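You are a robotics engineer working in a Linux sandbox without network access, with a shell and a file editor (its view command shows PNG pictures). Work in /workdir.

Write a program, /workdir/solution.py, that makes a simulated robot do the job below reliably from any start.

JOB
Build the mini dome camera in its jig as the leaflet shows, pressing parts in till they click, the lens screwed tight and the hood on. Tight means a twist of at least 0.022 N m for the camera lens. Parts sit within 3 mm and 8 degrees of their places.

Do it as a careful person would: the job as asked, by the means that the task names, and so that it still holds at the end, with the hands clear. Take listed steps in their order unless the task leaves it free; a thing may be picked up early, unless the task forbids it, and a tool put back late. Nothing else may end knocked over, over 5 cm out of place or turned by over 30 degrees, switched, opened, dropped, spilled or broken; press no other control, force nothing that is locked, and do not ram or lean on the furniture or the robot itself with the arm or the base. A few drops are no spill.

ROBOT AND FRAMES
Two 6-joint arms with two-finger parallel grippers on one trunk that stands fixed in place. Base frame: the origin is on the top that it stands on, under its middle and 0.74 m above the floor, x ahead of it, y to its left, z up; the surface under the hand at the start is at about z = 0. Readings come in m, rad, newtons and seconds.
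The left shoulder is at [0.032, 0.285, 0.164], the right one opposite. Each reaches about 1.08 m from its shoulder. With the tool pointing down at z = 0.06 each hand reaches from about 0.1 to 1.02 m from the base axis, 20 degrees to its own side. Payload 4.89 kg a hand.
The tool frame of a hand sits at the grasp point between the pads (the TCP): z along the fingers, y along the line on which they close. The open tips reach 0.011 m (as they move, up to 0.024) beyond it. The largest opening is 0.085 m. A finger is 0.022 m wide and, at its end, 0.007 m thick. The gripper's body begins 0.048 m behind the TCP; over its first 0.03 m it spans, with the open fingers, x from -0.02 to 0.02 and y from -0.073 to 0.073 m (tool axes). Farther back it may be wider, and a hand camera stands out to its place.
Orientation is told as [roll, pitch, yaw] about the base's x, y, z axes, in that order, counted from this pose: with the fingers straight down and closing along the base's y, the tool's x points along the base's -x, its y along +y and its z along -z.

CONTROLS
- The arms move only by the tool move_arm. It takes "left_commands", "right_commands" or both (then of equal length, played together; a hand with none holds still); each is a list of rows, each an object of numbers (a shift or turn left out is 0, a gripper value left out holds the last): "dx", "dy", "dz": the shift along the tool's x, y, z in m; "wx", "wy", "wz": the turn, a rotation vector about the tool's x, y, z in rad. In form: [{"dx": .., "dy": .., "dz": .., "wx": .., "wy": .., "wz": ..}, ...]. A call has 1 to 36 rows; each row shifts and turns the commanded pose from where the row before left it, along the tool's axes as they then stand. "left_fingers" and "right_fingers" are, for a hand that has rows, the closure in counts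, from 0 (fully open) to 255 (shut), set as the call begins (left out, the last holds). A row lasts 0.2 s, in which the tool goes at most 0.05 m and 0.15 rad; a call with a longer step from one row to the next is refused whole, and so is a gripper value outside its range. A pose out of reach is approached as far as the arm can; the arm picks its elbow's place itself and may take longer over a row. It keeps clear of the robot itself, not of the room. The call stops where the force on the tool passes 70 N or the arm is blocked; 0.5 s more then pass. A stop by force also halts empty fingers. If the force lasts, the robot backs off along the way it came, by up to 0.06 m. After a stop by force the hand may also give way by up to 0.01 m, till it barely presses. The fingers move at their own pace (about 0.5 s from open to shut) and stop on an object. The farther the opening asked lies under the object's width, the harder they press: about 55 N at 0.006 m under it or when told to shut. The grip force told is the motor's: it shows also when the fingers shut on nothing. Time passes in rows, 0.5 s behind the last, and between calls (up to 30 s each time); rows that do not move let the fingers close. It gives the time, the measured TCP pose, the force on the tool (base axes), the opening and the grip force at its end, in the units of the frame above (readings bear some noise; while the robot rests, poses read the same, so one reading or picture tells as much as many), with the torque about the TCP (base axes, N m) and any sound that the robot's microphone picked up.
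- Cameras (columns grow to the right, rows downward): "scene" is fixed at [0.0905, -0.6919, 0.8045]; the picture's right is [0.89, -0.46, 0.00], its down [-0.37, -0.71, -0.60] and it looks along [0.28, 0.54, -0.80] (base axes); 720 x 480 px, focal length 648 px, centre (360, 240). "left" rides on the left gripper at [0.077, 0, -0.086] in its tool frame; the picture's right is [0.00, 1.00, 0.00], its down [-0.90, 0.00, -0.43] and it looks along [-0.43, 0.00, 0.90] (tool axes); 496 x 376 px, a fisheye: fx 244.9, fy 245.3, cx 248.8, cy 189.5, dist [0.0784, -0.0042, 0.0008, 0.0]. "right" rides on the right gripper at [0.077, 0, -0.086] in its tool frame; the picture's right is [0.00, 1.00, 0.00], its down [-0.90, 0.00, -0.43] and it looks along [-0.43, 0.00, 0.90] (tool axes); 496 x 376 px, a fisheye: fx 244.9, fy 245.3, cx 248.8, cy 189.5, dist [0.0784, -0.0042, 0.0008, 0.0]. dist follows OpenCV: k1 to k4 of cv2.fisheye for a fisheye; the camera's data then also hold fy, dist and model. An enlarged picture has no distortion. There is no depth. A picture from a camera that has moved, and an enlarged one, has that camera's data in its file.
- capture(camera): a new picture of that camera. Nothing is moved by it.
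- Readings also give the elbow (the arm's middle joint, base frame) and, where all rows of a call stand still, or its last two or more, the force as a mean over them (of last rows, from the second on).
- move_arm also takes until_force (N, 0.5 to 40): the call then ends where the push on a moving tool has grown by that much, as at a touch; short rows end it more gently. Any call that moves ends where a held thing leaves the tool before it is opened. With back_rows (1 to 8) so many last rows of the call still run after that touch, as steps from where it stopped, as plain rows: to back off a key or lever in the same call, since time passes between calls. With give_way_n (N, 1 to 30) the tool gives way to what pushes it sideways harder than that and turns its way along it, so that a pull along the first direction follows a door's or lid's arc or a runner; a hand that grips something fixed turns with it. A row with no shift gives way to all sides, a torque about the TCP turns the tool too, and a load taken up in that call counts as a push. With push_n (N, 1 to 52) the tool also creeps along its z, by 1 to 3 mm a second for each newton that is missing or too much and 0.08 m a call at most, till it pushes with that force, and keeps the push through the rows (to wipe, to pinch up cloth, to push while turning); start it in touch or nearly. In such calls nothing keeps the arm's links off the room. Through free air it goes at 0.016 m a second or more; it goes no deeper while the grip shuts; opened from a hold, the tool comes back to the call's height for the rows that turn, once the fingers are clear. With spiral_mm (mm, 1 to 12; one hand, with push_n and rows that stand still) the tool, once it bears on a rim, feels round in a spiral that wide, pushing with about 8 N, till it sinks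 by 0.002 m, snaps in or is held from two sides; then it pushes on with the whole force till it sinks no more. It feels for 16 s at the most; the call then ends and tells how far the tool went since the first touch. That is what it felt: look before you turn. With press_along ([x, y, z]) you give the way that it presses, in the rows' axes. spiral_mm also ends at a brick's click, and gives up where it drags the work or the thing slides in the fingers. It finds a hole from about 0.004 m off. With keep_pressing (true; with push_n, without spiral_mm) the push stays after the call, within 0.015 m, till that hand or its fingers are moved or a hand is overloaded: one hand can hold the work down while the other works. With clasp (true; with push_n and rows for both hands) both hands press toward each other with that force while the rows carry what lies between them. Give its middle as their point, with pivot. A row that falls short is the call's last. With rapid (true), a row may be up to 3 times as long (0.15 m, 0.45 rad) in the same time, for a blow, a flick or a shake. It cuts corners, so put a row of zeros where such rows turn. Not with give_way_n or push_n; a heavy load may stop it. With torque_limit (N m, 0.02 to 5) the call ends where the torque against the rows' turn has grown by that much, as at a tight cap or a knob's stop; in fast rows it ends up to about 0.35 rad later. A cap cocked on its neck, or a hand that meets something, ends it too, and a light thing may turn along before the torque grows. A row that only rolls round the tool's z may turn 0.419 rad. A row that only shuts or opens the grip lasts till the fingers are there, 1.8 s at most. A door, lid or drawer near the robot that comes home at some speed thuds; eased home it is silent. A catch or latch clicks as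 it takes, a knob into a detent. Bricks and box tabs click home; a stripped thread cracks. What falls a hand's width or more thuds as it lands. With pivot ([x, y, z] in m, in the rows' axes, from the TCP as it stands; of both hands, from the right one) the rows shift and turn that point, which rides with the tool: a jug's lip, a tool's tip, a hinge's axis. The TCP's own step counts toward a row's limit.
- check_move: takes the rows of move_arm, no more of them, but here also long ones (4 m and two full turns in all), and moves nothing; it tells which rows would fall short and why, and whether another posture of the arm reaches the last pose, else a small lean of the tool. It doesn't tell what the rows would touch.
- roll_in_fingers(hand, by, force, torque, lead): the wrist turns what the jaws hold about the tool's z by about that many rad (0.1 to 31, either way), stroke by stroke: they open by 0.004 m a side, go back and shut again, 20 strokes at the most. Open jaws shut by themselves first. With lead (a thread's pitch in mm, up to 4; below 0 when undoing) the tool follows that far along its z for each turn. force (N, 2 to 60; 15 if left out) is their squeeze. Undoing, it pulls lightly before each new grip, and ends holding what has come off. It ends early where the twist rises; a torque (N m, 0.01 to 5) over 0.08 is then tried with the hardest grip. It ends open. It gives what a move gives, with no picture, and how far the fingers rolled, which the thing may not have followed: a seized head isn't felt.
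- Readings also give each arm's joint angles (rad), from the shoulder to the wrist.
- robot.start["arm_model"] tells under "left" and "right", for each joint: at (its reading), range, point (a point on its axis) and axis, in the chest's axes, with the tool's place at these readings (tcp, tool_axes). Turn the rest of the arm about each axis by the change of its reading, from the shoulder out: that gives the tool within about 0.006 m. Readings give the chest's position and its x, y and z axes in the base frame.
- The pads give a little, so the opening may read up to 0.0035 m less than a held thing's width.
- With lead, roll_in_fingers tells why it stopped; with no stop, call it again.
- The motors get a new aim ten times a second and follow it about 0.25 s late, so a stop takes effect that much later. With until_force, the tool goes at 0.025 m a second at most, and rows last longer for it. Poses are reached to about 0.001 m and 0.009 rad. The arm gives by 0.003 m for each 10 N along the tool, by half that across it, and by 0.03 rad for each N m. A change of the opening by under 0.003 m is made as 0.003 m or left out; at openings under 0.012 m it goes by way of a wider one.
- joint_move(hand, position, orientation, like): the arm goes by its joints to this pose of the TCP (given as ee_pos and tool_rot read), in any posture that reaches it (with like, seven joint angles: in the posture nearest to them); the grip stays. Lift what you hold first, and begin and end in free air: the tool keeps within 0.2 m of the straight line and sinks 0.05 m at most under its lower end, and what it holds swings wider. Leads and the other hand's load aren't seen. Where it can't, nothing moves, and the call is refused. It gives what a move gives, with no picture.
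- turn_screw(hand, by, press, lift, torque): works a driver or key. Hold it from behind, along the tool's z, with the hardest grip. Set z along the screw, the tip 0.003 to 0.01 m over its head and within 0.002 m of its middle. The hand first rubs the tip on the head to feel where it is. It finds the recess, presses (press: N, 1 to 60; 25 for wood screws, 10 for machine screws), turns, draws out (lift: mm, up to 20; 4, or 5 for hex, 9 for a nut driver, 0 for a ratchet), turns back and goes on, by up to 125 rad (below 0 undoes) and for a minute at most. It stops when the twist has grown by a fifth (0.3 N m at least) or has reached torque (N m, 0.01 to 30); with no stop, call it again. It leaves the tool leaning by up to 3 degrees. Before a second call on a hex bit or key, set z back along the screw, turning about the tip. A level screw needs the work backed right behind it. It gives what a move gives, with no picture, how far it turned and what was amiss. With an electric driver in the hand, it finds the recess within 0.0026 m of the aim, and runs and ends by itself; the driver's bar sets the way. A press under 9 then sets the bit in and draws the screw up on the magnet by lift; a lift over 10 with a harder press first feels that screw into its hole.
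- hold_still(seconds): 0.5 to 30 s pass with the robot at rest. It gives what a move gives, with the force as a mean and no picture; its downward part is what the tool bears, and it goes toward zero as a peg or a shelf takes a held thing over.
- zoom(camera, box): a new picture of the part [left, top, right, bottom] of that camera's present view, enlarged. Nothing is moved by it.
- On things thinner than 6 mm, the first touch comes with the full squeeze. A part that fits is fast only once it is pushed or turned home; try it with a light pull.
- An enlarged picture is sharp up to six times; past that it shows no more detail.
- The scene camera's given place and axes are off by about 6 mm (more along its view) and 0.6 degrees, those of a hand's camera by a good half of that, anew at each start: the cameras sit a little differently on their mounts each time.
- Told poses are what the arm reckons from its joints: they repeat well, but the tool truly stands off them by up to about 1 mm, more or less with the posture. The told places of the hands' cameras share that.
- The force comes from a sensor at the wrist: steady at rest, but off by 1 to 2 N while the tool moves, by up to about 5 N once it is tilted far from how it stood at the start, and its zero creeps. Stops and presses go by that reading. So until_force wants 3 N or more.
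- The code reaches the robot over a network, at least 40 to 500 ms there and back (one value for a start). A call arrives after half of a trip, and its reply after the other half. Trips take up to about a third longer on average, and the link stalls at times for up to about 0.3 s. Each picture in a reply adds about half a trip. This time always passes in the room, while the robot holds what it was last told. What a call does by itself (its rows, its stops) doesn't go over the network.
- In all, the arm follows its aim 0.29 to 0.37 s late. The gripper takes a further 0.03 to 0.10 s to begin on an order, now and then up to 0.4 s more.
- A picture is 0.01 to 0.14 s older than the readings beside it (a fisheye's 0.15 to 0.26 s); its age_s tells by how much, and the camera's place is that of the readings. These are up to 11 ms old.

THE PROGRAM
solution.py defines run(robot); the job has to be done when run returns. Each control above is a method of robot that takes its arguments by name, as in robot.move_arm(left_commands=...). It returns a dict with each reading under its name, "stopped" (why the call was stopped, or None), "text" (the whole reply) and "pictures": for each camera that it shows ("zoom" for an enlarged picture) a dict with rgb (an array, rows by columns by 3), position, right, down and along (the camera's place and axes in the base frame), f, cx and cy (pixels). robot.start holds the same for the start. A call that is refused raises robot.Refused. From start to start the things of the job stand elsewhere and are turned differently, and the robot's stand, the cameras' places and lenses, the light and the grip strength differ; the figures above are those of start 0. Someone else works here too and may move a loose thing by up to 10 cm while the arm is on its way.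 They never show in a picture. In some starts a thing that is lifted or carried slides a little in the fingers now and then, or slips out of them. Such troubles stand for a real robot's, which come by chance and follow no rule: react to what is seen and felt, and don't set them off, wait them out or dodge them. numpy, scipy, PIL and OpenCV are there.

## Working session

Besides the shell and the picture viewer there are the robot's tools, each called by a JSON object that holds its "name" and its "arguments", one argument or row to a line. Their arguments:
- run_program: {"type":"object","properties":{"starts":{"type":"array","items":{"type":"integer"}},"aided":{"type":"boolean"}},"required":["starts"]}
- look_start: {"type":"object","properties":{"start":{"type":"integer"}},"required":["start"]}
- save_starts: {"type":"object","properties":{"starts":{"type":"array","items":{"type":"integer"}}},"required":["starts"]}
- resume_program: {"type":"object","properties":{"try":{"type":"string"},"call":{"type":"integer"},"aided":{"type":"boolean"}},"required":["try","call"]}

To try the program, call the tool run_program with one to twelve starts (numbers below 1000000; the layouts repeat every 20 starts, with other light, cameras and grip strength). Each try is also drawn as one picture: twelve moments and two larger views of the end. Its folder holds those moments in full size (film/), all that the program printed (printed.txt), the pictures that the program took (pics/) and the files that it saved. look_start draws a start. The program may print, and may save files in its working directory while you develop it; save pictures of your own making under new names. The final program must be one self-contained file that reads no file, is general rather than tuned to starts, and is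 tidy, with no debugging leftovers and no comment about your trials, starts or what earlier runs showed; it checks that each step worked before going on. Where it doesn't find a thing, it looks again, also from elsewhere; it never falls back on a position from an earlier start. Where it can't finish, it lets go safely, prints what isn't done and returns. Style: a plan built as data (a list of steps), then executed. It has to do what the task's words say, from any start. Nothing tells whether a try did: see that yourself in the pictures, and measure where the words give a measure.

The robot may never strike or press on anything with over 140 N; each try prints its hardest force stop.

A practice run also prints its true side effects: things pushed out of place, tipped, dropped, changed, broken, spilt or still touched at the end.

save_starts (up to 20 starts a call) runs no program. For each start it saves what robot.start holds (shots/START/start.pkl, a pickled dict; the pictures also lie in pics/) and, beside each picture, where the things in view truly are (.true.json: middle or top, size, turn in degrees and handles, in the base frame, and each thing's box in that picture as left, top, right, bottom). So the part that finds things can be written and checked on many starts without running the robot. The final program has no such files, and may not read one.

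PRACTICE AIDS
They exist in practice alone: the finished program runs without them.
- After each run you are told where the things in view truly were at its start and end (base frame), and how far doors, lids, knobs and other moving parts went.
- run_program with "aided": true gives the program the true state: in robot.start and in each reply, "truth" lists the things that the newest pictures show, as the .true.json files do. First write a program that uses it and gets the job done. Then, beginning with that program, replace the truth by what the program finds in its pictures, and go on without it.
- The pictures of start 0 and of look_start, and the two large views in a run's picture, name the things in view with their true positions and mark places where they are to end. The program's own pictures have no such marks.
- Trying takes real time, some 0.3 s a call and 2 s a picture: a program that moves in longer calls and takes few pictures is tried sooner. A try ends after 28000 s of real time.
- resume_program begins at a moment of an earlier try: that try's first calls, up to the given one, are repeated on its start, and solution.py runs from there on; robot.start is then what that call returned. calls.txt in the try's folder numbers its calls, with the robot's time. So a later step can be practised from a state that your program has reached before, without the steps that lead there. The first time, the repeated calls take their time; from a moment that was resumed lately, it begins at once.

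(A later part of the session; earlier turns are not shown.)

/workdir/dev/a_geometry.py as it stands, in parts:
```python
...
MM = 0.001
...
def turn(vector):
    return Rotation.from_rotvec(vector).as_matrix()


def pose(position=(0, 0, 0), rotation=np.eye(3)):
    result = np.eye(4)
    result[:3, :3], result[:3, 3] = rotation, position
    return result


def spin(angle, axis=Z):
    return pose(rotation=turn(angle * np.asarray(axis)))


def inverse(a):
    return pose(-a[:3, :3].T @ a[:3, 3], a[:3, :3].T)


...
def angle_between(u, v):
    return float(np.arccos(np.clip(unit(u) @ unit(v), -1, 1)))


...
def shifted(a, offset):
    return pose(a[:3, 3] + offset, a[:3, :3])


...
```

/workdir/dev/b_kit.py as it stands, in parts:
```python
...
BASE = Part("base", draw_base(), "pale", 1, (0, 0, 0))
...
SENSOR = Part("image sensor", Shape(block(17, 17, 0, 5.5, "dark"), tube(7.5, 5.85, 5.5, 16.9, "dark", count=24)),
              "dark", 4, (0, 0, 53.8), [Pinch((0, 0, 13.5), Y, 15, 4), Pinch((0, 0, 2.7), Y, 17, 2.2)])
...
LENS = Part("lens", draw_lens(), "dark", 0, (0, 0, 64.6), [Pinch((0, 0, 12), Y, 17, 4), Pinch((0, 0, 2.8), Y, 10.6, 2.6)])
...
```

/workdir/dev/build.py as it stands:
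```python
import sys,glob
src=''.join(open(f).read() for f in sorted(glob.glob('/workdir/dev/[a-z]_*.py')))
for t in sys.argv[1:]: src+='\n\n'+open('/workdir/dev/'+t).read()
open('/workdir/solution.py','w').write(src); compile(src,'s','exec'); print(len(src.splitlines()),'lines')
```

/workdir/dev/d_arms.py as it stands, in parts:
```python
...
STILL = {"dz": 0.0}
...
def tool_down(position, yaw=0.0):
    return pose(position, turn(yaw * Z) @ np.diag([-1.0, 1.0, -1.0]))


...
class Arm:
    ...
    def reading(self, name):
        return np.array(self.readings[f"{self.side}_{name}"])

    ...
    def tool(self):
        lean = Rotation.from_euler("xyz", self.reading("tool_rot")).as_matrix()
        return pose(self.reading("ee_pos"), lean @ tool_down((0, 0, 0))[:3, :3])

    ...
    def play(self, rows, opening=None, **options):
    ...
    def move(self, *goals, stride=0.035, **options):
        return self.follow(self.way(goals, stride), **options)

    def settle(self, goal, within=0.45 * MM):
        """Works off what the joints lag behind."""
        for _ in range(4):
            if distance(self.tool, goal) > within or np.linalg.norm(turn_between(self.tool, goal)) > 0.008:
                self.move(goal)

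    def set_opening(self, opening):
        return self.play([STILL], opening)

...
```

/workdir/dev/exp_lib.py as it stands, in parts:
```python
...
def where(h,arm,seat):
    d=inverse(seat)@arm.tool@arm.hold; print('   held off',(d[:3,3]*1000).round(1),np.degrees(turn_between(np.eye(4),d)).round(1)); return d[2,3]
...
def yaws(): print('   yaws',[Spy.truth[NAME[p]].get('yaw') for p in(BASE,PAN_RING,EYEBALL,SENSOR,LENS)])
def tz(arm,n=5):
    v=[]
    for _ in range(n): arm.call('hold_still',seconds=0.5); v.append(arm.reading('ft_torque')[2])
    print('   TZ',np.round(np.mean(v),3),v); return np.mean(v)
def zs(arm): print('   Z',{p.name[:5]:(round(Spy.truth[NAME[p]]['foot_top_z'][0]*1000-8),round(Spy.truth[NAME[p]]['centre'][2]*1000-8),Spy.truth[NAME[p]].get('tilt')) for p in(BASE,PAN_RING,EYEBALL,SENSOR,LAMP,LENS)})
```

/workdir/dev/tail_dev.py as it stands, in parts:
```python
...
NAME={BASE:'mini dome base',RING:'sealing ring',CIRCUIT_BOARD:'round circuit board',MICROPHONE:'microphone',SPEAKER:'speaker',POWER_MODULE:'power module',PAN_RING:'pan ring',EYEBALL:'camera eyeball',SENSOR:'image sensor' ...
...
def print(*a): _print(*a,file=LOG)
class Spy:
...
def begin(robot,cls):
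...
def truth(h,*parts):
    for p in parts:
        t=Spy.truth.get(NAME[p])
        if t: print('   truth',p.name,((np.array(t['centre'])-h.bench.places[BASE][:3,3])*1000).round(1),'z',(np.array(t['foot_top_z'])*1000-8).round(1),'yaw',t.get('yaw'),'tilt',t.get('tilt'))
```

```bash
cd /workdir/dev; cat > exp.py <<'E'
def run(robot):
    h=begin(robot,Hands); arm=next(a for a in h.arms if a.part); seat=h.bench.places[BASE]@LENS.seat
    arm.move(shifted(seat,4.3*MM*Z)@inverse(arm.hold),stride=0.002); where(h,arm,seat); zs(arm)
    print('OPEN'); arm.play([STILL]*3,0.025); zs(arm); truth(h,SENSOR,LENS); arm.part=None
    t0=arm.tool; top=seat[2,3]+(15.6+3.4)*MM
    def at(z,yaw=0): return pose([*t0[:2,3],z],t0[:3,:3])@spin(yaw)
    arm.move(at(top+0.030)); arm.set_opening(0.009)
    arm.move(at(top+0.020),stride=0.002,until_force=3); zs(arm)
    arm.play([STILL]*6,push_n=8); zs(arm)
    arm.move(at(top+0.030)); zs(arm); arm.set_opening(0.025)
    arm.move(at(top+0.0244-0.007),stride=0.004); arm.play([STILL]*3,0.014); zs(arm)
    print('PULL'); arm.play([{'dz':-0.0003}]*8,until_force=3); zs(arm)
    arm.play([STILL]*2,0.025); zs(arm)
    w=arm.reading('joint angles')[-1]; total=0
    for k in range(6):
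        low=top+0.0244-0.008-total*0.5*MM/6.28
        arm.move(at(low,-2.6-w)); arm.settle(at(low,-2.6-w)); b=tz(arm,2); arm.play([STILL]*3,0.010)
        arm.play([STILL]*4,push_n=8,keep_pressing=True)
        for j in range(5):
            fine=total>14.5
            for i in range(4 if fine else 1):
                arm.play([{'wz':0.125}]*(2 if fine else 8)+[STILL]*2,push_n=8); total+=0.25 if fine else 1
                print('total',total); t=tz(arm,2)-b; yaws()
                if abs(t)>0.045: break
            if abs(t)>0.045: break
        arm.play([STILL]*2,0.025); zs(arm)
        if abs(t)>0.045: break
    arm.move(pose(at(top+0.0244-0.009)[:3,3],arm.tool[:3,:3])); arm.play([STILL]*3,0.014); zs(arm); yaws()
    print('PULL'); arm.play([{'dz':-0.0003}]*8,until_force=3); zs(arm)
    arm.play([STILL]*2,0.025); zs(arm); yaws()
E
python3 build.py tail_dev.py exp_lib.py exp.py
```

```text
1483 lines
```

{"name": "resume_program", "arguments": {
  "try": "012_start5",
  "call": 327,
  "aided": true
}}

```text
start 5: the program ran to its end; ended at 1021 s after 145 calls; force stops 0; side effects: none; picture: runs/019_start5/film.png
truly, at the start (base frame, m): sealing ring middle [0.42, 0.215, 0.018], turned -90.0 degrees; infrared lamp ring middle [0.4, -0.25, 0.021], turned -90.0 degrees; dome liner middle [0.326, -0.35, 0.022], turned -78.0 degrees; round circuit board middle [0.42, 0.08, 0.025], turned -70.0 degrees; power module middle [0.52, 0.259, 0.003], turned -166.0 degrees; speaker middle [0.291, 0.076, 0.015], turned 6.0 degrees; microphone middle [0.313, 0.243, 0.012], turned -172.0 degrees; pan ring middle [0.305, -0.195, 0.024], turned -75.0 degrees; camera eyeball middle [0.484, -0.314, 0.022], turned 70.0 degrees; image sensor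 middle [0.49, -0.258, 0.017], turned -53.0 degrees; camera lens middle [0.493, 0.003, 0.016], turned 93.0 degrees; mini dome hood middle [0.446, -0.091, 0.047], turned 66.0 degrees; dome leaflet middle [0.629, -0.04, 0.133], turned -91.0 degrees; dome kit board middle [0.355, -0.07, 0.011], turned -90.0 degrees; mini dome base middle [0.302, -0.07, 0.024], turned -90.0 degrees; teal t-shirt middle [0.371, 0.614, 0.046], its own corners (two of the hem, then the upper outer ends) [[0.414, 0.712, 0.002], [0.395, 0.68, 0.001], [0.331, 0.71, 0.031], [0.346, 0.71, 0.004]], the middle of its top edge [0.35, 0.555, 0.079], 12% lying open
truly, at the end (base frame, m): sealing ring middle [0.296, -0.069, 0.02], turned -171.0 degrees; infrared lamp ring middle [0.296, -0.069, 0.073], turned -60.0 degrees; dome liner middle [0.327, -0.35, 0.022], turned -78.0 degrees; round circuit board middle [0.296, -0.069, 0.029], turned -89.0 degrees; power module middle [0.297, -0.103, 0.032], turned 91.0 degrees; speaker middle [0.296, -0.036, 0.03], turned -33.0 degrees; microphone middle [0.319, -0.046, 0.031], turned -165.0 degrees; pan ring middle [0.296, -0.069, 0.05], turned -90.0 degrees; camera eyeball middle [0.296, -0.069, 0.055], turned 90.0 degrees; image sensor middle [0.296, -0.07, 0.073], turned -89.0 degrees; camera lens middle [0.296, -0.07, 0.083], turned -102.0 degrees; mini dome hood middle [0.447, -0.091, 0.047], turned 66.0 degrees; mini dome base middle [0.303, -0.069, 0.024], turned -89.0 degrees; dome kit board middle [0.356, -0.07, 0.011], turned -90.0 degrees; dome leaflet middle [0.629, -0.04, 0.133], turned -91.0 degrees
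```

```bash
cd /workdir; grep -v "hold l\|hold r" runs/019_start5/log.txt | sed "s/'base': (0, 16, 0), 'pan r': (26, 42, 0), 'eyeba': (32, 47, 0), //" | cut -c1-200 | awk '/^total|TZ|yaws/{printf "%s ",$0; next}{print ""; printf "%s",$0}'
```

```text
  #328 797s move r 23 {} p[296.1, -69.6, 108.9] F[1.1, -1.2, -0.2] Tz-0.03 w16.8 g28 
   held off [0.1 0.5 4.2] [ 0.1 -0.1 -0.2]
   Z {'image': (55, 64, 1), 'lamp ': (61, 64, 0), 'lens': (69, 77, 1)}
OPEN
  #329 799s move r 3 {'fingers': 180} p[296.1, -69.6, 108.9] F[-0.3, -0.7, 0.0] Tz-0.01 w25.7 g0 
   Z {'image': (55, 64, 0), 'lamp ': (61, 64, 0), 'lens': (68, 76, 0)}
   truth image sensor [ 1.   1.1 64. ] z [55. 72.] yaw -89.0 tilt 0
   truth lens [ 1.   1.1 76. ] z [68. 84.] yaw -94.0 tilt 0
  #330 800s move r 3 {} p[296.1, -69.7, 121.6] F[-0.3, -0.8, -0.1] Tz-0.03 w25.7 g0 
  #331 801s move r 1 {'fingers': 228} p[296.1, -69.6, 121.6] F[-0.3, -0.7, 0.0] Tz-0.03 w9.6 g0 
  #332 803s move r 8 {'until_force': 3} p[295.8, -69.6, 116.0] F[-0.1, -0.8, 1.1] Tz0.01 w9.6 g0 || stopped in row 6 (right hand): touch
   Z {'image': (55, 64, 0), 'lamp ': (61, 64, 0), 'lens': (68, 76, 0)}
  #333 805s move r 6 {'push_n': 8} p[296.0, -69.5, 115.8] F[-1.4, -1.3, 7.9] Tz0.01 w9.6 g0 
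   Z {'image': (55, 64, 0), 'lamp ': (61, 64, 0), 'lens': (68, 76, 0)}
  #334 806s move r 3 {} p[296.2, -69.6, 118.0] F[-0.3, -0.6, -0.5] Tz0.01 w9.6 g0 
   Z {'image': (55, 64, 0), 'lamp ': (61, 64, 0), 'lens': (68, 76, 0)}
  #335 808s move r 1 {'fingers': 180} p[296.2, -69.6, 118.0] F[-0.4, -0.7, -0.6] Tz0.01 w25.7 g0 
  #336 809s move r 5 {} p[296.0, -69.8, 109.2] F[-0.2, -0.5, 0.2] Tz0.0 w25.7 g0 
  #337 811s move r 3 {'fingers': 213} p[296.0, -69.7, 109.3] F[-0.8, -1.1, 0.7] Tz-0.01 w16.8 g16 
   Z {'image': (55, 64, 0), 'lamp ': (61, 64, 0), 'lens': (68, 76, 0)}
PULL
  #338 813s move r 8 {'until_force': 3} p[295.8, -69.7, 111.3] F[-0.5, -1.4, -0.2] Tz-0.01 w16.8 g17 
   Z {'image': (55, 64, 0), 'lamp ': (61, 64, 0), 'lens': (70, 78, 0)}
  #339 815s move r 2 {'fingers': 180} p[295.8, -69.8, 111.2] F[-0.4, -1.2, -0.3] Tz-0.01 w24.7 g0 
   Z {'image': (55, 64, 0), 'lamp ': (61, 64, 0), 'lens': (68, 76, 0)}
  #340 816s move r 3 {} p[295.9, -69.5, 108.0] F[-0.3, -1.0, 0.1] Tz0.0 w24.7 g0 
  #341 817s move r 3 {} p[295.9, -69.5, 107.9] F[-0.3, -1.0, -0.1] Tz-0.01 w24.7 g0    TZ -0.005 [np.float64(0.0), np.float64(-0.01)] 
  #344 821s move r 3 {'fingers': 225} p[295.9, -69.5, 108.0] F[-0.4, -1.1, 0.4] Tz0.0 w16.8 g27 
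  #345 823s move r 4 {'push_n': 8, 'keep_pressing': True} p[296.2, -69.3, 107.9] F[-1.5, -1.9, 8.3] Tz0.0 w16.8 g27 
  #346 825s move r 10 {'push_n': 8} p[296.1, -69.4, 107.8] F[-2.2, -2.2, 8.5] Tz-0.01 w16.8 g28 total 1    TZ -0.015 [np.float64(-0.01), np.float64(-0.02)]    yaws [-89.0, -90.0, 90.0, -89.0, -152.0] 
  #349 830s move r 10 {'push_n': 8} p[296.3, -69.4, 107.8] F[-2.5, -1.9, 7.8] Tz-0.02 w16.8 g27 || heard: poptotal 2    TZ -0.03 [np.float64(-0.03), np.float64(-0.03)]    yaws [-89.0, -90.0, 90.0, -89.0, 151.0] 
  #352 835s move r 10 {'push_n': 8} p[296.5, -69.5, 107.9] F[-2.7, -2.0, 8.2] Tz0.0 w16.8 g27 total 3    TZ 0.005 [np.float64(0.0), np.float64(0.01)]    yaws [-89.0, -90.0, 90.0, -90.0, 94.0] 
  #355 840s move r 10 {'push_n': 8} p[296.5, -69.7, 107.8] F[-0.8, -0.1, 7.8] Tz-0.01 w16.8 g28 total 4    TZ -0.015 [np.float64(-0.01), np.float64(-0.02)]    yaws [-89.0, -90.0, 90.0, -90.0, 36.0] 
  #358 845s move r 10 {'push_n': 8} p[296.5, -69.4, 107.6] F[-2.7, -2.1, 8.1] Tz-0.01 w16.8 g27 total 5    TZ 0.0 [np.float64(0.0), np.float64(0.0)]    yaws [-89.0, -90.0, 90.0, -90.0, -21.0] 
  #361 849s move r 2 {'fingers': 180} p[296.5, -69.4, 107.7] F[-1.0, -0.7, -0.3] Tz-0.01 w25.7 g0 || heard: snap
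   Z {'image': (55, 64, 0), 'lamp ': (61, 64, 0), 'lens': (67, 75, 0)}
  #362 857s move r 36 {} p[295.8, -70.1, 104.2] F[-1.2, -0.9, 0.3] Tz-0.01 w25.7 g0 
  #363 858s move r 2 {} p[295.8, -70.0, 104.2] F[-0.9, -0.6, 0.1] Tz-0.01 w25.7 g0 
  #364 859s move r 3 {} p[296.6, -69.3, 108.7] F[-0.2, -0.4, -0.7] Tz0.01 w25.7 g0 
  #365 861s move r 3 {} p[296.0, -69.9, 107.4] F[-0.1, -0.7, -0.3] Tz0.0 w25.7 g0    TZ 0.0 [np.float64(0.0), np.float64(0.0)] 
  #368 864s move r 3 {'fingers': 225} p[295.9, -69.5, 107.4] F[-0.7, -0.4, -0.5] Tz0.0 w16.8 g28 
  #369 866s move r 4 {'push_n': 8, 'keep_pressing': True} p[296.1, -69.4, 107.3] F[-2.6, -2.4, 7.9] Tz0.0 w16.8 g28 
  #370 869s move r 10 {'push_n': 8} p[296.2, -69.1, 107.2] F[-0.3, 0.7, 7.8] Tz0.0 w16.8 g28 total 6    TZ 0.0 [np.float64(0.0), np.float64(0.0)]    yaws [-89.0, -90.0, 90.0, -90.0, -79.0] 
  #373 874s move r 10 {'push_n': 8} p[296.6, -69.1, 106.9] F[-0.3, 0.5, 7.6] Tz-0.01 w16.8 g28 total 7    TZ 0.01 [np.float64(0.01), np.float64(0.01)]    yaws [-89.0, -90.0, 90.0, -90.0, -136.0] 
  #376 878s move r 10 {'push_n': 8} p[296.6, -69.5, 106.8] F[1.2, -1.3, 9.9] Tz0.0 w16.8 g28 || heard: poptotal 8    TZ 0.0 [np.float64(0.0), np.float64(0.0)]    yaws [-89.0, -90.0, 90.0, -90.0, 167.0] 
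  #379 883s move r 10 {'push_n': 8} p[296.7, -69.6, 106.8] F[-1.2, -2.3, 8.3] Tz-0.01 w16.8 g28 total 9    TZ -0.015 [np.float64(-0.01), np.float64(-0.02)]    yaws [-89.0, -90.0, 90.0, -90.0, 109.0] 
  #382 888s move r 10 {'push_n': 8} p[296.6, -69.6, 106.8] F[-1.6, -1.9, 8.4] Tz0.02 w16.8 g28 total 10    TZ 0.015 [np.float64(0.01), np.float64(0.02)]    yaws [-89.0, -90.0, 90.0, -90.0, 52.0] 
  #385 892s move r 2 {'fingers': 180} p[296.8, -69.8, 106.8] F[-0.4, -0.3, -0.1] Tz0.01 w25.7 g0 || heard: snap
   Z {'image': (55, 64, 0), 'lamp ': (61, 64, 0), 'lens': (67, 75, 0)}
  #386 900s move r 36 {} p[295.6, -69.1, 103.7] F[0.0, 0.0, -0.2] Tz0.0 w25.7 g0 
  #387 901s move r 2 {} p[295.6, -69.1, 103.7] F[-0.1, -0.3, -0.1] Tz0.0 w25.7 g0 
  #388 902s move r 3 {} p[296.6, -69.8, 107.1] F[-0.3, -0.8, -0.2] Tz-0.03 w25.7 g0 
  #389 904s move r 3 {} p[296.6, -69.8, 107.1] F[-0.3, -1.0, -0.4] Tz-0.02 w25.7 g0 
  #390 905s move r 3 {} p[295.5, -69.6, 106.9] F[-0.4, -0.6, 0.1] Tz-0.01 w25.7 g0 
  #391 906s move r 3 {} p[295.6, -69.6, 108.0] F[-0.5, -0.7, -0.1] Tz-0.02 w25.7 g0    TZ -0.02 [np.float64(-0.02), np.float64(-0.02)] 
  #394 910s move r 3 {'fingers': 225} p[295.6, -69.3, 108.1] F[-0.4, -0.2, 0.1] Tz-0.01 w16.8 g27 
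  #395 912s move r 4 {'push_n': 8, 'keep_pressing': True} p[295.7, -69.2, 108.0] F[-2.3, -2.3, 7.7] Tz-0.02 w16.8 g27 
  #396 914s move r 10 {'push_n': 8} p[296.0, -68.9, 107.8] F[-2.3, 3.2, 7.6] Tz0.0 w16.8 g26 total 11    TZ -0.005 [np.float64(-0.01), np.float64(0.0)]    yaws [-89.0, -90.0, 90.0, -90.0, -5.0] 
  #399 919s move r 10 {'push_n': 8} p[297.2, -69.0, 107.9] F[0.7, 0.1, 7.2] Tz0.0 w16.8 g27 || heard: poptotal 12    TZ -0.01 [np.float64(-0.01), np.float64(-0.01)]    yaws [-89.0, -90.0, 90.0, -90.0, -62.0] 
  #402 924s move r 10 {'push_n': 8} p[297.0, -69.8, 107.7] F[2.1, -1.3, 7.3] Tz-0.01 w16.8 g27 total 13    TZ -0.01 [np.float64(-0.01), np.float64(-0.01)]    yaws [-89.0, -90.0, 90.0, -89.0, -119.0] 
  #405 929s move r 10 {'push_n': 8} p[296.6, -70.3, 107.6] F[0.5, -3.3, 7.7] Tz0.0 w16.8 g27 total 14    TZ -0.005 [np.float64(-0.01), np.float64(0.0)]    yaws [-89.0, -90.0, 90.0, -89.0, -177.0] 
  #408 934s move r 10 {'push_n': 8} p[296.0, -70.1, 107.6] F[-2.3, -2.1, 8.7] Tz-0.02 w16.8 g27 total 15    TZ -0.02 [np.float64(-0.02), np.float64(-0.02)]    yaws [-89.0, -90.0, 90.0, -90.0, 126.0] 
  #411 938s move r 2 {'fingers': 180} p[296.1, -70.1, 107.7] F[0.0, -0.6, 0.3] Tz-0.01 w25.7 g0 || heard: snap
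   Z {'image': (55, 64, 0), 'lamp ': (61, 64, 0), 'lens': (66, 74, 0)}
  #412 946s move r 36 {} p[296.0, -70.4, 105.1] F[0.0, -1.4, 0.2] Tz-0.02 w25.7 g0 
  #413 947s move r 2 {} p[296.0, -70.4, 105.2] F[0.0, -1.2, 0.2] Tz-0.02 w25.7 g0 
  #414 948s move r 3 {} p[295.7, -69.0, 106.3] F[-0.3, -0.8, -0.3] Tz-0.02 w25.7 g0 
  #415 950s move r 3 {} p[296.4, -69.7, 107.0] F[-0.6, -1.0, -0.2] Tz-0.01 w25.7 g0    TZ -0.02 [np.float64(-0.02), np.float64(-0.02)] 
  #418 953s move r 3 {'fingers': 225} p[296.3, -69.5, 107.2] F[0.2, -0.8, 0.1] Tz-0.01 w16.8 g27 
  #419 955s move r 4 {'push_n': 8, 'keep_pressing': True} p[296.5, -69.3, 107.1] F[-1.9, -2.6, 8.2] Tz-0.01 w16.8 g27 
  #420 956s move r 4 {'push_n': 8} p[296.5, -69.3, 107.0] F[-2.5, -2.1, 8.3] Tz-0.01 w16.8 g27 total 15.25    TZ -0.02 [np.float64(-0.02), np.float64(-0.02)]    yaws [-89.0, -90.0, 90.0, -90.0, 112.0] 
  #423 960s move r 4 {'push_n': 8} p[296.5, -69.4, 107.0] F[-2.2, -2.3, 8.4] Tz-0.01 w16.8 g27 total 15.5    TZ -0.015 [np.float64(-0.01), np.float64(-0.02)]    yaws [-89.0, -90.0, 90.0, -90.0, 97.0] 
  #426 964s move r 4 {'push_n': 8} p[296.5, -69.4, 107.0] F[-2.1, -2.0, 8.2] Tz0.0 w16.8 g28 total 15.75    TZ -0.005 [np.float64(-0.01), np.float64(0.0)]    yaws [-89.0, -90.0, 90.0, -90.0, 83.0] 
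  #429 968s move r 4 {'push_n': 8} p[296.4, -69.4, 107.0] F[-1.6, -1.9, 8.2] Tz0.01 w16.8 g27 total 16.0    TZ 0.015 [np.float64(0.02), np.float64(0.01)]    yaws [-89.0, -90.0, 90.0, -90.0, 69.0] 
  #432 971s move r 4 {'push_n': 8} p[296.4, -69.4, 107.0] F[-1.8, -2.5, 8.0] Tz-0.01 w16.8 g28 total 16.25    TZ -0.015 [np.float64(-0.01), np.float64(-0.02)]    yaws [-89.0, -90.0, 90.0, -90.0, 54.0] 
  #435 975s move r 4 {'push_n': 8} p[296.3, -69.4, 106.9] F[-1.9, -2.6, 8.8] Tz0.01 w16.8 g27 total 16.5    TZ 0.005 [np.float64(0.0), np.float64(0.01)]    yaws [-89.0, -90.0, 90.0, -90.0, 40.0] 
  #438 978s move r 4 {'push_n': 8} p[296.6, -69.3, 107.0] F[-1.9, -1.8, 8.3] Tz0.0 w16.8 g27 || heard: poptotal 16.75    TZ -0.005 [np.float64(0.0), np.float64(-0.01)]    yaws [-89.0, -90.0, 90.0, -90.0, 26.0] 
  #441 982s move r 4 {'push_n': 8} p[296.5, -69.4, 107.0] F[-0.7, -1.5, 5.5] Tz0.0 w16.8 g27 total 17.0    TZ -0.005 [np.float64(0.0), np.float64(-0.01)]    yaws [-89.0, -90.0, 90.0, -90.0, 12.0] 
  #444 986s move r 4 {'push_n': 8} p[296.7, -69.5, 107.0] F[-1.6, -2.4, 8.3] Tz0.02 w16.8 g27 total 17.25    TZ 0.025 [np.float64(0.03), np.float64(0.02)]    yaws [-89.0, -90.0, 90.0, -90.0, -3.0] 
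  #447 989s move r 4 {'push_n': 8} p[296.8, -69.3, 106.9] F[-1.5, -2.2, 7.9] Tz0.01 w16.8 g27 total 17.5    TZ 0.0 [np.float64(0.0), np.float64(0.0)]    yaws [-89.0, -90.0, 90.0, -90.0, -17.0] 
  #450 993s move r 4 {'push_n': 8} p[296.7, -69.2, 106.9] F[-2.1, -2.0, 8.1] Tz0.02 w16.8 g28 total 17.75    TZ 0.02 [np.float64(0.02), np.float64(0.02)]    yaws [-89.0, -90.0, 90.0, -90.0, -31.0] 
  #453 997s move r 4 {'push_n': 8} p[296.8, -69.3, 106.9] F[-1.7, -2.1, 7.9] Tz-0.01 w16.8 g28 total 18.0    TZ -0.01 [np.float64(-0.01), np.float64(-0.01)]    yaws [-89.0, -90.0, 90.0, -90.0, -46.0] 
  #456 1000s move r 4 {'push_n': 8} p[296.8, -69.3, 106.9] F[-1.5, -1.3, 5.7] Tz0.01 w16.8 g27 total 18.25    TZ 0.01 [np.float64(0.01), np.float64(0.01)]    yaws [-89.0, -90.0, 90.0, -90.0, -60.0] 
  #459 1004s move r 4 {'push_n': 8} p[296.7, -69.2, 106.8] F[-1.8, -1.8, 7.9] Tz-0.01 w16.8 g27 total 18.5    TZ -0.005 [np.float64(0.0), np.float64(-0.01)]    yaws [-89.0, -90.0, 90.0, -90.0, -74.0] 
  #462 1008s move r 4 {'push_n': 8} p[296.8, -69.2, 106.8] F[-2.1, -1.9, 7.9] Tz0.03 w16.8 g27 total 18.75    TZ 0.02 [np.float64(0.02), np.float64(0.02)]    yaws [-89.0, -90.0, 90.0, -90.0, -88.0] 
  #465 1011s move r 4 {'push_n': 8} p[296.7, -69.1, 106.8] F[-2.1, -1.7, 8.2] Tz0.06 w16.8 g28 total 19.0    TZ 0.06 [np.float64(0.06), np.float64(0.06)]    yaws [-89.0, -90.0, 90.0, -90.0, -103.0] 
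  #468 1015s move r 2 {'fingers': 180} p[296.7, -69.1, 106.9] F[-0.1, -0.9, -0.1] Tz0.03 w25.7 g0 
   Z {'image': (55, 64, 0), 'lamp ': (61, 64, 0), 'lens': (66, 74, 0)}
  #469 1017s move r 3 {} p[295.8, -69.8, 104.0] F[-0.8, -1.0, 0.2] Tz0.01 w25.7 g0 
  #470 1018s move r 3 {'fingers': 213} p[295.9, -69.9, 104.0] F[-0.1, -0.4, 0.6] Tz0.02 w16.8 g17 
   Z {'image': (55, 64, 0), 'lamp ': (61, 64, 0), 'lens': (66, 74, 0)}   yaws [-89.0, -90.0, 90.0, -89.0, -102.0] 
PULL
  #471 1020s move r 8 {'until_force': 3} p[296.1, -70.0, 105.2] F[-0.3, -0.6, 1.1] Tz0.0 w16.8 g17 || stopped in row 3 (right hand): touch
   Z {'image': (56, 65, 0), 'lamp ': (62, 65, 0), 'lens': (67, 75, 0)}
  #472 1021s move r 2 {'fingers': 180} p[296.1, -70.0, 105.2] F[-0.3, -0.8, 0.2] Tz0.0 w24.7 g0 
   Z {'image': (56, 65, 0), 'lamp ': (62, 65, 0), 'lens': (67, 75, 0)}   yaws [-89.0, -90.0, 90.0, -89.0, -102.0] 
```

```bash
cd /workdir/dev; cat > exp.py <<'E'
def run(robot):
    h=begin(robot,Hands); arm=next(a for a in h.arms if a.part); seat=h.bench.places[BASE]@LENS.seat
    global print
    loud=print; print=lambda *a:None
    arm.move(shifted(seat,4.3*MM*Z)@inverse(arm.hold),stride=0.002)
    arm.play([STILL]*3,0.025); arm.part=None
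    t0=arm.tool; top=seat[2,3]+(15.6+3.0)*MM
    def at(z,yaw=0): return pose([*t0[:2,3],z],t0[:3,:3])@spin(yaw)
    w=arm.reading('joint angles')[-1]
    def heard(r): return [l[7:] for l in r['text'].splitlines() if l.startswith('heard')]
    def wr(): return np.r_[arm.reading('contact_force'),arm.reading('ft_torque')]
    for depth,opening,opts,sense in((8,0.010,dict(push_n=8),1),(8,0.0145,{},1),(8,0.0145,dict(give_way_n=1),1),(8,0.010,dict(push_n=20),-1),(11,0.010,dict(push_n=8),1),(3,0.0145,dict(push_n=4),-1),(8,0.010,{},1),(8,0.0145,dict(push_n=15),-1)):
        g=at(top+0.0244-depth*MM,-2*sense-w); arm.move(g); arm.settle(g); b=wr()
        r=arm.play([STILL]*3,opening); loud('VARIANT',depth,opening,opts,sense,'g',arm.reading('gripper_force'),heard(r))
        for j in range(10):
            r=arm.play([{'wz':0.1*sense}]*4+[STILL]*2,**opts); d=wr()-b; t=Spy.truth[NAME[SENSOR]]
            loud('  ',d[:3].round(1).tolist(),d[3:].round(2).tolist(),np.degrees(arm.reading('tool_rot')[:2]).round(1).tolist(),t['yaw'],t['tilt'],*heard(r),r['stopped'] or '')
            if 'pop' in heard(r): break
        r=arm.play([STILL]*3,0.025); loud('   open',heard(r),Spy.truth[NAME[SENSOR]]['foot_top_z'],Spy.truth[NAME[LENS]]['foot_top_z'])
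E
python3 build.py tail_dev.py exp_lib.py exp.py
```

```text
1472 lines
```

{"name": "resume_program", "arguments": {
  "try": "012_start5",
  "call": 327,
  "aided": true
}}

```text
start 5: the program ran to its end; ended at 1010 s after 117 calls; force stops 0; side effects: none; picture: runs/020_start5/film.png
truly, at the start (base frame, m): sealing ring middle [0.42, 0.215, 0.018], turned -90.0 degrees; infrared lamp ring middle [0.4, -0.25, 0.021], turned -90.0 degrees; dome liner middle [0.326, -0.35, 0.022], turned -78.0 degrees; round circuit board middle [0.42, 0.08, 0.025], turned -70.0 degrees; power module middle [0.52, 0.259, 0.003], turned -166.0 degrees; speaker middle [0.291, 0.076, 0.015], turned 6.0 degrees; microphone middle [0.313, 0.243, 0.012], turned -172.0 degrees; pan ring middle [0.305, -0.195, 0.024], turned -75.0 degrees; camera eyeball middle [0.484, -0.314, 0.022], turned 70.0 degrees; image sensor middle [0.49, -0.258, 0.017], turned -53.0 degrees; camera lens middle [0.493, 0.003, 0.016], turned 93.0 degrees; mini dome hood middle [0.446, -0.091, 0.047], turned 66.0 degrees; dome leaflet middle [0.629, -0.04, 0.133], turned -91.0 degrees; dome kit board middle [0.355, -0.07, 0.011], turned -90.0 degrees; mini dome base middle [0.302, -0.07, 0.024], turned -90.0 degrees; teal t-shirt middle [0.371, 0.614, 0.046], its own corners (two of the hem, then the upper outer ends) [[0.414, 0.712, 0.002], [0.395, 0.68, 0.001], [0.331, 0.71, 0.031], [0.346, 0.71, 0.004]], the middle of its top edge [0.35, 0.555, 0.079], 12% lying open
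truly, at the end (base frame, m): sealing ring middle [0.297, -0.07, 0.02], turned -171.0 degrees; infrared lamp ring middle [0.297, -0.069, 0.072], turned -60.0 degrees; dome liner middle [0.327, -0.35, 0.022], turned -78.0 degrees; round circuit board middle [0.297, -0.07, 0.029], turned -89.0 degrees; power module middle [0.297, -0.104, 0.032], turned 91.0 degrees; speaker middle [0.296, -0.037, 0.03], turned -33.0 degrees; microphone middle [0.319, -0.046, 0.031], turned -165.0 degrees; pan ring middle [0.297, -0.07, 0.05], turned -90.0 degrees; camera eyeball middle [0.297, -0.07, 0.055], turned 90.0 degrees; image sensor middle [0.297, -0.069, 0.072], turned -89.0 degrees; camera lens middle [0.297, -0.069, 0.083], turned 11.0 degrees; mini dome hood middle [0.447, -0.091, 0.047], turned 66.0 degrees; mini dome base middle [0.304, -0.069, 0.024], turned -89.0 degrees; dome kit board middle [0.356, -0.07, 0.011], turned -90.0 degrees; dome leaflet middle [0.629, -0.04, 0.133], turned -91.0 degrees
```

```bash
cd /workdir; cat runs/020_start5/log.txt | cut -c1-160
```

```text
VARIANT 8 0.01 {'push_n': 8} 1 g 27.4 []
   [-1.6, -2.0, 8.3] [0.02, 0.04, 0.01] [0.2, -0.8] -89.0 0 pop 
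   open ['snap'] [0.063, 0.08] [0.076, 0.092]
VARIANT 8 0.0145 {} 1 g 16.9 []
   [0.0, 0.2, 0.2] [-0.02, -0.02, 0.01] [0.1, -0.7] -89.0 0 
   [-0.1, -0.4, 0.0] [0.04, -0.01, 0.01] [0.3, -0.6] -89.0 0 
   [0.2, 0.4, 0.3] [-0.08, 0.03, 0.0] [0.4, -0.5] -89.0 0 
   [-0.2, 0.5, 0.8] [-0.06, -0.01, -0.01] [0.4, -0.2] -89.0 0 
   [0.1, -0.2, -0.7] [0.02, 0.03, 0.0] [0.4, 0.1] -89.0 0 
   [0.0, 0.1, -0.3] [-0.02, 0.04, -0.02] [0.3, 0.3] -89.0 0 
   [0.0, 0.2, -0.2] [0.01, -0.02, 0.02] [0.3, 0.3] -89.0 0 
   [0.6, 0.4, -0.1] [-0.04, 0.06, 0.01] [0.1, 0.5] -89.0 0 
   [0.3, 0.2, 0.1] [-0.04, 0.02, -0.02] [-0.1, 0.4] -89.0 0 
   [-0.2, -0.4, -0.5] [0.03, -0.07, 0.0] [-0.3, 0.5] -89.0 0 
   open [] [0.063, 0.08] [0.075, 0.091]
VARIANT 8 0.0145 {'give_way_n': 1} 1 g 17.2 []
   [0.7, -0.4, 0.3] [0.06, 0.07, -0.01] [0.3, -1.1] -89.0 0 
   [0.5, -0.1, 0.1] [0.0, 0.04, -0.03] [0.4, -1.0] -89.0 0 
   [0.0, -1.1, 1.0] [0.12, -0.05, 0.0] [0.5, -0.8] -89.0 0 
   [-0.1, -0.2, 0.4] [0.01, -0.04, -0.02] [0.6, -0.5] -89.0 0 
   [-0.1, -0.4, 0.4] [0.03, 0.0, -0.01] [0.6, -0.2] -89.0 0 
   [-0.5, -0.4, 0.0] [0.04, -0.08, 0.0] [0.8, 0.2] -89.0 0 
   [-0.4, 0.0, 0.7] [-0.02, -0.01, 0.01] [0.7, 0.2] -89.0 0 
   [0.1, -0.6, 0.1] [0.09, 0.02, -0.02] [0.5, 0.6] -89.0 0 
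   [-0.6, -1.0, 0.3] [0.08, -0.05, -0.01] [0.2, 0.8] -89.0 0 
   [-0.8, -0.6, 0.9] [0.05, -0.04, -0.02] [0.0, 0.6] -89.0 0 
   open [] [0.063, 0.08] [0.075, 0.091]
VARIANT 8 0.01 {'push_n': 20} -1 g 27.7 []
   [-4.5, -4.2, 21.3] [-0.05, 0.18, -0.01] [-0.3, 0.3] -89.0 0 
   [-3.6, -3.4, 18.2] [-0.08, 0.21, -0.01] [-0.1, 0.4] -89.0 0 
   [-2.4, -1.3, 18.2] [-0.04, 0.13, -0.02] [0.2, 0.4] -89.0 0 
   [-2.9, -1.2, 20.9] [-0.03, 0.12, -0.04] [0.4, 0.2] -89.0 0 
   [-2.8, -1.2, 18.8] [-0.07, 0.0, -0.03] [0.6, 0.1] -89.0 0 
   [-3.0, -1.3, 21.1] [-0.07, 0.11, -0.04] [0.5, 0.1] -89.0 0 
   [-2.3, -1.2, 21.0] [0.04, 0.17, -0.02] [0.4, -0.4] -89.0 0 
   [-1.9, -1.2, 17.9] [0.03, 0.14, -0.01] [0.3, -0.5] -89.0 0 
   [-3.0, -1.3, 20.8] [-0.03, 0.15, -0.02] [0.0, -0.6] -89.0 0 
   [-2.3, -1.2, 18.0] [-0.05, 0.13, 0.0] [-0.1, -0.5] -89.0 0 
   open [] [0.063, 0.08] [0.075, 0.091]
VARIANT 11 0.01 {'push_n': 8} 1 g 27.6 []
   [-3.0, -1.8, 8.0] [-0.08, -0.09, 0.01] [0.0, -0.4] -89.0 0 
   [-2.8, -2.2, 7.8] [-0.01, 0.0, 0.03] [0.1, -0.5] -89.0 0 
   [-2.0, -1.3, 8.0] [-0.01, -0.04, 0.01] [0.4, -0.2] -89.0 0 
   [-2.0, -0.8, 7.7] [-0.11, -0.06, 0.0] [0.4, 0.1] -89.0 0 
   [-2.7, -1.8, 8.1] [-0.08, -0.03, 0.02] [0.4, 0.0] -89.0 0 
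   [-1.7, -2.0, 8.1] [-0.03, 0.06, 0.02] [0.2, 0.2] -89.0 0 
   [-2.2, -1.8, 7.8] [-0.09, 0.03, 0.02] [0.2, 0.2] -89.0 0 
   [-2.1, -1.6, 7.8] [-0.08, 0.03, 0.02] [0.1, 0.3] -89.0 0 
   [-2.8, -1.4, 7.9] [-0.14, -0.07, 0.0] [0.0, 0.3] -89.0 0 
   [-2.0, -1.8, 8.4] [-0.09, 0.02, 0.02] [-0.2, 0.3] -89.0 0 
   open [] [0.063, 0.08] [0.075, 0.091]
VARIANT 3 0.0145 {'push_n': 4} -1 g 0.1 []
   [-1.0, -0.4, 4.0] [-0.03, 0.02, 0.01] [-0.8, 0.7] -89.0 0 
   [-0.8, -0.9, 4.1] [0.01, 0.05, 0.01] [-0.4, 0.8] -89.0 0 
   [-1.2, -0.8, 6.0] [-0.02, 0.05, -0.01] [0.0, 1.1] -89.0 0 
   [-0.8, -0.8, 3.8] [-0.02, 0.04, -0.02] [0.3, 0.9] -89.0 0 
   [-0.5, -0.9, 3.9] [0.0, 0.06, -0.01] [0.7, 0.7] -89.0 0 
   [-1.4, -0.8, 6.1] [-0.07, -0.04, -0.01] [0.7, 0.3] -89.0 0 
   [-0.5, -0.7, 3.6] [0.02, 0.06, -0.01] [0.8, 0.0] -89.0 0 
   [-0.3, -0.8, 3.3] [0.01, 0.0, 0.0] [1.0, -0.4] -89.0 0 
   [-1.0, -1.4, 5.9] [0.02, 0.01, 0.02] [0.5, -0.5] -89.0 0 
   [-0.8, -0.9, 3.2] [0.02, -0.02, -0.02] [0.2, -0.7] -89.0 0 
   open [] [0.063, 0.08] [0.075, 0.091]
VARIANT 8 0.01 {} 1 g 27.5 []
   [0.0, -0.2, -0.5] [0.03, -0.03, 0.01] [0.0, -0.7] -89.0 0 
   [0.2, -0.3, -0.1] [0.03, -0.03, -0.01] [0.1, -0.6] -89.0 0 
   [-0.8, -0.2, -0.3] [0.0, -0.13, 0.02] [0.4, -0.6] -89.0 0 
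   [-0.5, -0.2, 0.3] [0.09, -0.21, 0.02] [0.5, -0.1] -89.0 0 
   [0.2, -1.1, -0.4] [0.02, -0.13, 0.01] [0.7, -0.2] -89.0 0 
   [-0.6, 0.3, -0.8] [-0.03, -0.06, 0.02] [0.4, 0.1] -89.0 0 
   [-0.3, 0.4, 0.3] [-0.05, -0.06, 0.0] [0.5, 0.4] -89.0 0 
   [-0.2, -0.1, -0.2] [-0.02, -0.07, -0.01] [0.3, 0.6] -89.0 0 
   [0.1, -0.6, -0.2] [0.03, 0.04, -0.01] [0.0, 0.5] -89.0 0 
   [-0.3, 0.6, -0.4] [-0.01, -0.13, 0.02] [-0.4, 0.5] -89.0 0 
   open [] [0.063, 0.08] [0.075, 0.091]
VARIANT 8 0.0145 {'push_n': 15} -1 g 16.9 []
   [-3.6, -3.5, 16.1] [-0.04, 0.17, -0.03] [-0.1, 0.7] -89.0 0 
   [-4.3, -3.6, 13.5] [-0.05, 0.06, 0.01] [-0.1, 0.8] -89.0 0 
   [-3.9, -3.7, 13.5] [-0.01, 0.07, -0.02] [0.3, 0.7] -89.0 0 
   [-4.3, -3.2, 13.5] [-0.06, 0.0, -0.03] [0.6, 0.5] -89.0 0 
   [-4.2, -3.3, 15.8] [-0.05, 0.09, -0.03] [0.8, 0.1] -89.0 0 
   [-4.0, -3.9, 13.3] [0.06, 0.07, 0.0] [0.8, 0.0] -89.0 0 
   [-3.8, -1.8, 15.2] [-0.15, 0.09, -0.01] [0.7, -0.6] -89.0 0 
   [-5.2, -1.6, 14.0] [0.03, 0.25, -0.02] [0.5, -0.6] -89.0 0 
   [-4.2, -3.0, 16.1] [-0.12, 0.19, -0.01] [0.2, -0.6] -89.0 0 
   [-5.7, -1.5, 14.1] [-0.01, 0.16, -0.01] [-0.1, -1.0] -89.0 0 
   open [] [0.063, 0.08] [0.075, 0.091]
```

```bash
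cd /workdir/dev; cat > exp.py <<'E'
def run(robot):
    h=begin(robot,Hands); arm=next(a for a in h.arms if a.part); seat=h.bench.places[BASE]@LENS.seat
    global print
    loud=print; print=lambda *a:None
    arm.move(shifted(seat,4.3*MM*Z)@inverse(arm.hold),stride=0.002)
    arm.play([STILL]*3,0.025); arm.part=None
    t0=tool_down(arm.tool[:3,3],arm.reading('tool_rot')[2]); top=seat[2,3]+(15.6+2.5)*MM
    def at(z,yaw=0): return pose([*t0[:2,3],z],t0[:3,:3])@spin(yaw)
    w=arm.reading('joint angles')[-1]
    def heard(r): return [l[7:] for l in r['text'].splitlines() if l.startswith('heard')]
    def wr(): return np.r_[arm.reading('contact_force'),arm.reading('ft_torque')]
    def stroke(depth,opening,pre,opts,sense,k):
        g=at(top+0.0244-depth*MM,-1.5*sense-w+(k%3-1)); arm.move(g); arm.settle(g); b=wr()
        s=heard(arm.play([STILL]*3,opening))
        if pre: s+=heard(arm.play([{'dz':pre*MM/3}]*3+[STILL]*2))
        r=arm.play([{'wz':0.1*sense,'dz':0.008*MM*sense}]*30+[STILL]*2,**opts); d=wr()-b
        lean=np.degrees(angle_between(arm.tool[:3,2],-Z))
        r2=arm.play([STILL]*3,0.025)
        loud('  ',sense,s,heard(r),heard(r2),d[:3].round(1).tolist(),d[3:].round(2).tolist(),round(lean,1),Spy.truth[NAME[SENSOR]]['foot_top_z'][0],Spy.truth[NAME[LENS]]['foot_top_z'][0],Spy.truth[NAME[LENS]]['yaw'])
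    loud('start'); stroke(10.5,0.0145,0,{},1,0); stroke(10.5,0.0145,0,{},1,1)
    for v in((8,0.010,0,dict(push_n=8)),(10.5,0.0145,1.5,{}),(10.5,0.0145,0,{}),(10.5,0.0145,0,dict(push_n=8)),(8,0.010,0,dict(push_n=8))):
        loud('VARIANT',v)
        for k,sense in enumerate((1,1,1,-1,-1,-1)): stroke(*v,sense,k)
E
python3 build.py tail_dev.py exp_lib.py exp.py
```

```text
1476 lines
```

{"name": "resume_program", "arguments": {
  "try": "012_start5",
  "call": 327,
  "aided": true
}}

```text
start 5: the program ran to its end; ended at 1407 s after 205 calls; force stops 0; side effects: none; picture: runs/021_start5/film.png
truly, at the start (base frame, m): sealing ring middle [0.42, 0.215, 0.018], turned -90.0 degrees; infrared lamp ring middle [0.4, -0.25, 0.021], turned -90.0 degrees; dome liner middle [0.326, -0.35, 0.022], turned -78.0 degrees; round circuit board middle [0.42, 0.08, 0.025], turned -70.0 degrees; power module middle [0.52, 0.259, 0.003], turned -166.0 degrees; speaker middle [0.291, 0.076, 0.015], turned 6.0 degrees; microphone middle [0.313, 0.243, 0.012], turned -172.0 degrees; pan ring middle [0.305, -0.195, 0.024], turned -75.0 degrees; camera eyeball middle [0.484, -0.314, 0.022], turned 70.0 degrees; image sensor middle [0.49, -0.258, 0.017], turned -53.0 degrees; camera lens middle [0.493, 0.003, 0.016], turned 93.0 degrees; mini dome hood middle [0.446, -0.091, 0.047], turned 66.0 degrees; dome leaflet middle [0.629, -0.04, 0.133], turned -91.0 degrees; dome kit board middle [0.355, -0.07, 0.011], turned -90.0 degrees; mini dome base middle [0.302, -0.07, 0.024], turned -90.0 degrees; teal t-shirt middle [0.371, 0.614, 0.046], its own corners (two of the hem, then the upper outer ends) [[0.414, 0.712, 0.002], [0.395, 0.68, 0.001],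 [0.331, 0.71, 0.031], [0.346, 0.71, 0.004]], the middle of its top edge [0.35, 0.555, 0.079], 12% lying open
truly, at the end (base frame, m): sealing ring middle [0.296, -0.07, 0.02], turned -171.0 degrees; infrared lamp ring middle [0.296, -0.069, 0.072], turned -60.0 degrees; dome liner middle [0.327, -0.35, 0.022], turned -78.0 degrees; round circuit board middle [0.296, -0.069, 0.029], turned -90.0 degrees; power module middle [0.296, -0.103, 0.032], turned 91.0 degrees; speaker middle [0.296, -0.037, 0.03], turned -33.0 degrees; microphone middle [0.319, -0.046, 0.031], turned -165.0 degrees; pan ring middle [0.296, -0.069, 0.05], turned -90.0 degrees; camera eyeball middle [0.296, -0.069, 0.055], turned 90.0 degrees; image sensor middle [0.296, -0.069, 0.072], turned -90.0 degrees; camera lens middle [0.296, -0.069, 0.083], turned -78.0 degrees; mini dome hood middle [0.447, -0.091, 0.047], turned 66.0 degrees; mini dome base middle [0.303, -0.069, 0.024], turned -90.0 degrees; dome kit board middle [0.356, -0.07, 0.011], turned -90.0 degrees; dome leaflet middle [0.629, -0.04, 0.133], turned -91.0 degrees
```

```bash
cd /workdir; cat runs/021_start5/log.txt | cut -c1-160
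```

```text
start
   1 [] [] [] [-0.5, 0.0, 0.3] [0.03, -0.01, 0.01] 0.2 0.063 0.075 95.0
   1 [] [] [] [0.3, 0.6, -0.5] [-0.1, 0.04, 0.01] 0.1 0.063 0.075 -77.0
VARIANT (8, 0.01, 0, {'push_n': 8})
   1 [] [] [] [0.2, 0.1, 7.4] [0.01, -0.08, 0.01] 0.2 0.063 0.075 111.0
   1 [] [] [] [-1.9, -1.9, 8.2] [0.03, 0.01, 0.01] 0.3 0.063 0.075 -61.0
   1 [] [] [] [-1.9, -1.7, 8.6] [0.0, 0.04, 0.04] 0.2 0.063 0.075 127.0
   -1 [] [] [] [-1.3, -0.6, 4.9] [-0.02, 0.06, -0.02] 0.3 0.063 0.075 -60.0
   -1 [] [] [] [-1.5, -1.4, 7.4] [-0.05, 0.11, 0.0] 0.2 0.063 0.075 111.0
   -1 [] [] [] [-0.5, -2.2, 8.1] [0.06, 0.22, -0.02] 0.1 0.063 0.075 -77.0
VARIANT (10.5, 0.0145, 1.5, {})
   1 [] [] [] [-0.4, -0.6, 2.8] [0.02, 0.03, 0.0] 0.1 0.063 0.075 111.0
   1 [] [] [] [-0.5, -0.8, 3.0] [0.02, 0.01, 0.01] 0.0 0.063 0.075 -60.0
   1 [] [] [] [0.2, -0.5, 3.0] [0.0, 0.1, 0.01] 0.1 0.063 0.075 128.0
   -1 [] [] [] [-0.6, -0.4, 5.4] [-0.06, 0.08, 0.0] 0.1 0.063 0.075 -60.0
   -1 [] [] [] [-2.5, 0.7, 6.0] [0.04, 0.1, 0.0] 0.3 0.063 0.075 112.0
   -1 [] [] [] [-0.6, -0.8, 5.5] [-0.08, 0.09, 0.0] 0.0 0.063 0.075 -77.0
VARIANT (10.5, 0.0145, 0, {})
   1 [] [] [] [-0.1, 0.3, 0.2] [-0.09, 0.02, 0.02] 0.2 0.063 0.075 112.0
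   1 [] [] [] [0.5, 0.2, 1.0] [-0.03, 0.06, 0.02] 0.2 0.063 0.075 -60.0
   1 [] [] [] [-0.4, 0.8, -0.4] [-0.11, -0.02, -0.01] 0.1 0.063 0.075 128.0
   -1 [] [] [] [0.6, 0.0, -0.5] [0.01, 0.09, -0.01] 0.2 0.063 0.075 -60.0
   -1 [] [] [] [-0.4, 0.3, 0.1] [-0.05, -0.08, 0.01] 0.2 0.063 0.075 111.0
   -1 [] [] [] [0.1, 0.1, 0.6] [-0.01, 0.04, -0.04] 0.1 0.063 0.075 -77.0
VARIANT (10.5, 0.0145, 0, {'push_n': 8})
   1 [] [] [] [-1.5, -1.7, 8.4] [-0.04, 0.08, 0.01] 0.2 0.063 0.075 111.0
   1 [] [] [] [0.6, -3.5, 8.1] [-0.06, 0.05, 0.01] 0.4 0.063 0.075 -61.0
   1 [] [] [] [-0.1, 0.8, 10.5] [-0.09, 0.16, 0.01] 0.4 0.063 0.075 127.0
   -1 [] [] [] [-2.1, -1.6, 8.2] [0.0, 0.06, 0.0] 0.3 0.063 0.075 -61.0
   -1 [] [] [] [-1.5, -1.3, 8.3] [0.09, -0.06, -0.02] 0.3 0.063 0.075 111.0
   -1 [] [] [] [-1.5, -1.8, 9.1] [-0.07, 0.06, 0.0] 0.1 0.063 0.075 -77.0
VARIANT (8, 0.01, 0, {'push_n': 8})
   1 [] [] [] [-1.8, -1.2, 7.8] [-0.15, 0.09, 0.01] 0.2 0.063 0.075 111.0
   1 [] [] [] [-0.4, 1.1, 7.4] [-0.05, 0.01, -0.02] 0.3 0.063 0.075 -61.0
   1 [] [] [] [0.6, 1.3, 7.5] [-0.05, 0.1, 0.02] 0.3 0.063 0.075 127.0
   -1 [] [] [] [-0.1, 0.9, 6.7] [0.03, 0.03, -0.03] 0.4 0.063 0.075 -61.0
   -1 [] [] [] [-0.7, -1.6, 8.0] [-0.01, 0.23, -0.02] 0.1 0.063 0.075 111.0
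   -1 [] [] [] [-1.2, -0.8, 8.2] [-0.14, 0.07, -0.01] 0.3 0.063 0.075 -78.0
```

```bash
cd /workdir/dev
cat > exp.py <<'E'
def run(robot):
    h=begin(robot,Hands); arm=next(a for a in h.arms if a.part); seat=h.bench.places[BASE]@LENS.seat; arm.part=None
    t0=tool_down([0.296,-0.0696,0],arm.reading('tool_rot')[2]); top=seat[2,3]+(15.6+1.6)*MM
    def at(z,yaw=0): return pose([*t0[:2,3],z],t0[:3,:3])@spin(yaw)
    def pull():
        arm.set_opening(0.025); arm.move(at(top+0.0244-0.010),stride=0.004); arm.settle(at(top+0.0244-0.010)); arm.play([STILL]*3,0.0145); zs(arm)
        print('PULL')
        for k in range(4):
            arm.play([{'dz':-0.0005}]+[STILL]*3); zs(arm)
            if arm.reading('contact_force')[2]<-2.2: break
        arm.play([STILL]*3,0.025); zs(arm)
    def press(n):
        arm.move(at(top+0.030)); arm.set_opening(0.009)
        arm.move(at(top+0.020),stride=0.002,until_force=3); zs(arm)
        arm.play([STILL]*8,push_n=n); zs(arm)
        arm.move(at(top+0.030)); zs(arm)
    press(25); pull(); press(25); pull()
E
python3 build.py tail_dev.py exp_lib.py exp.py
```

```text
1470 lines
```

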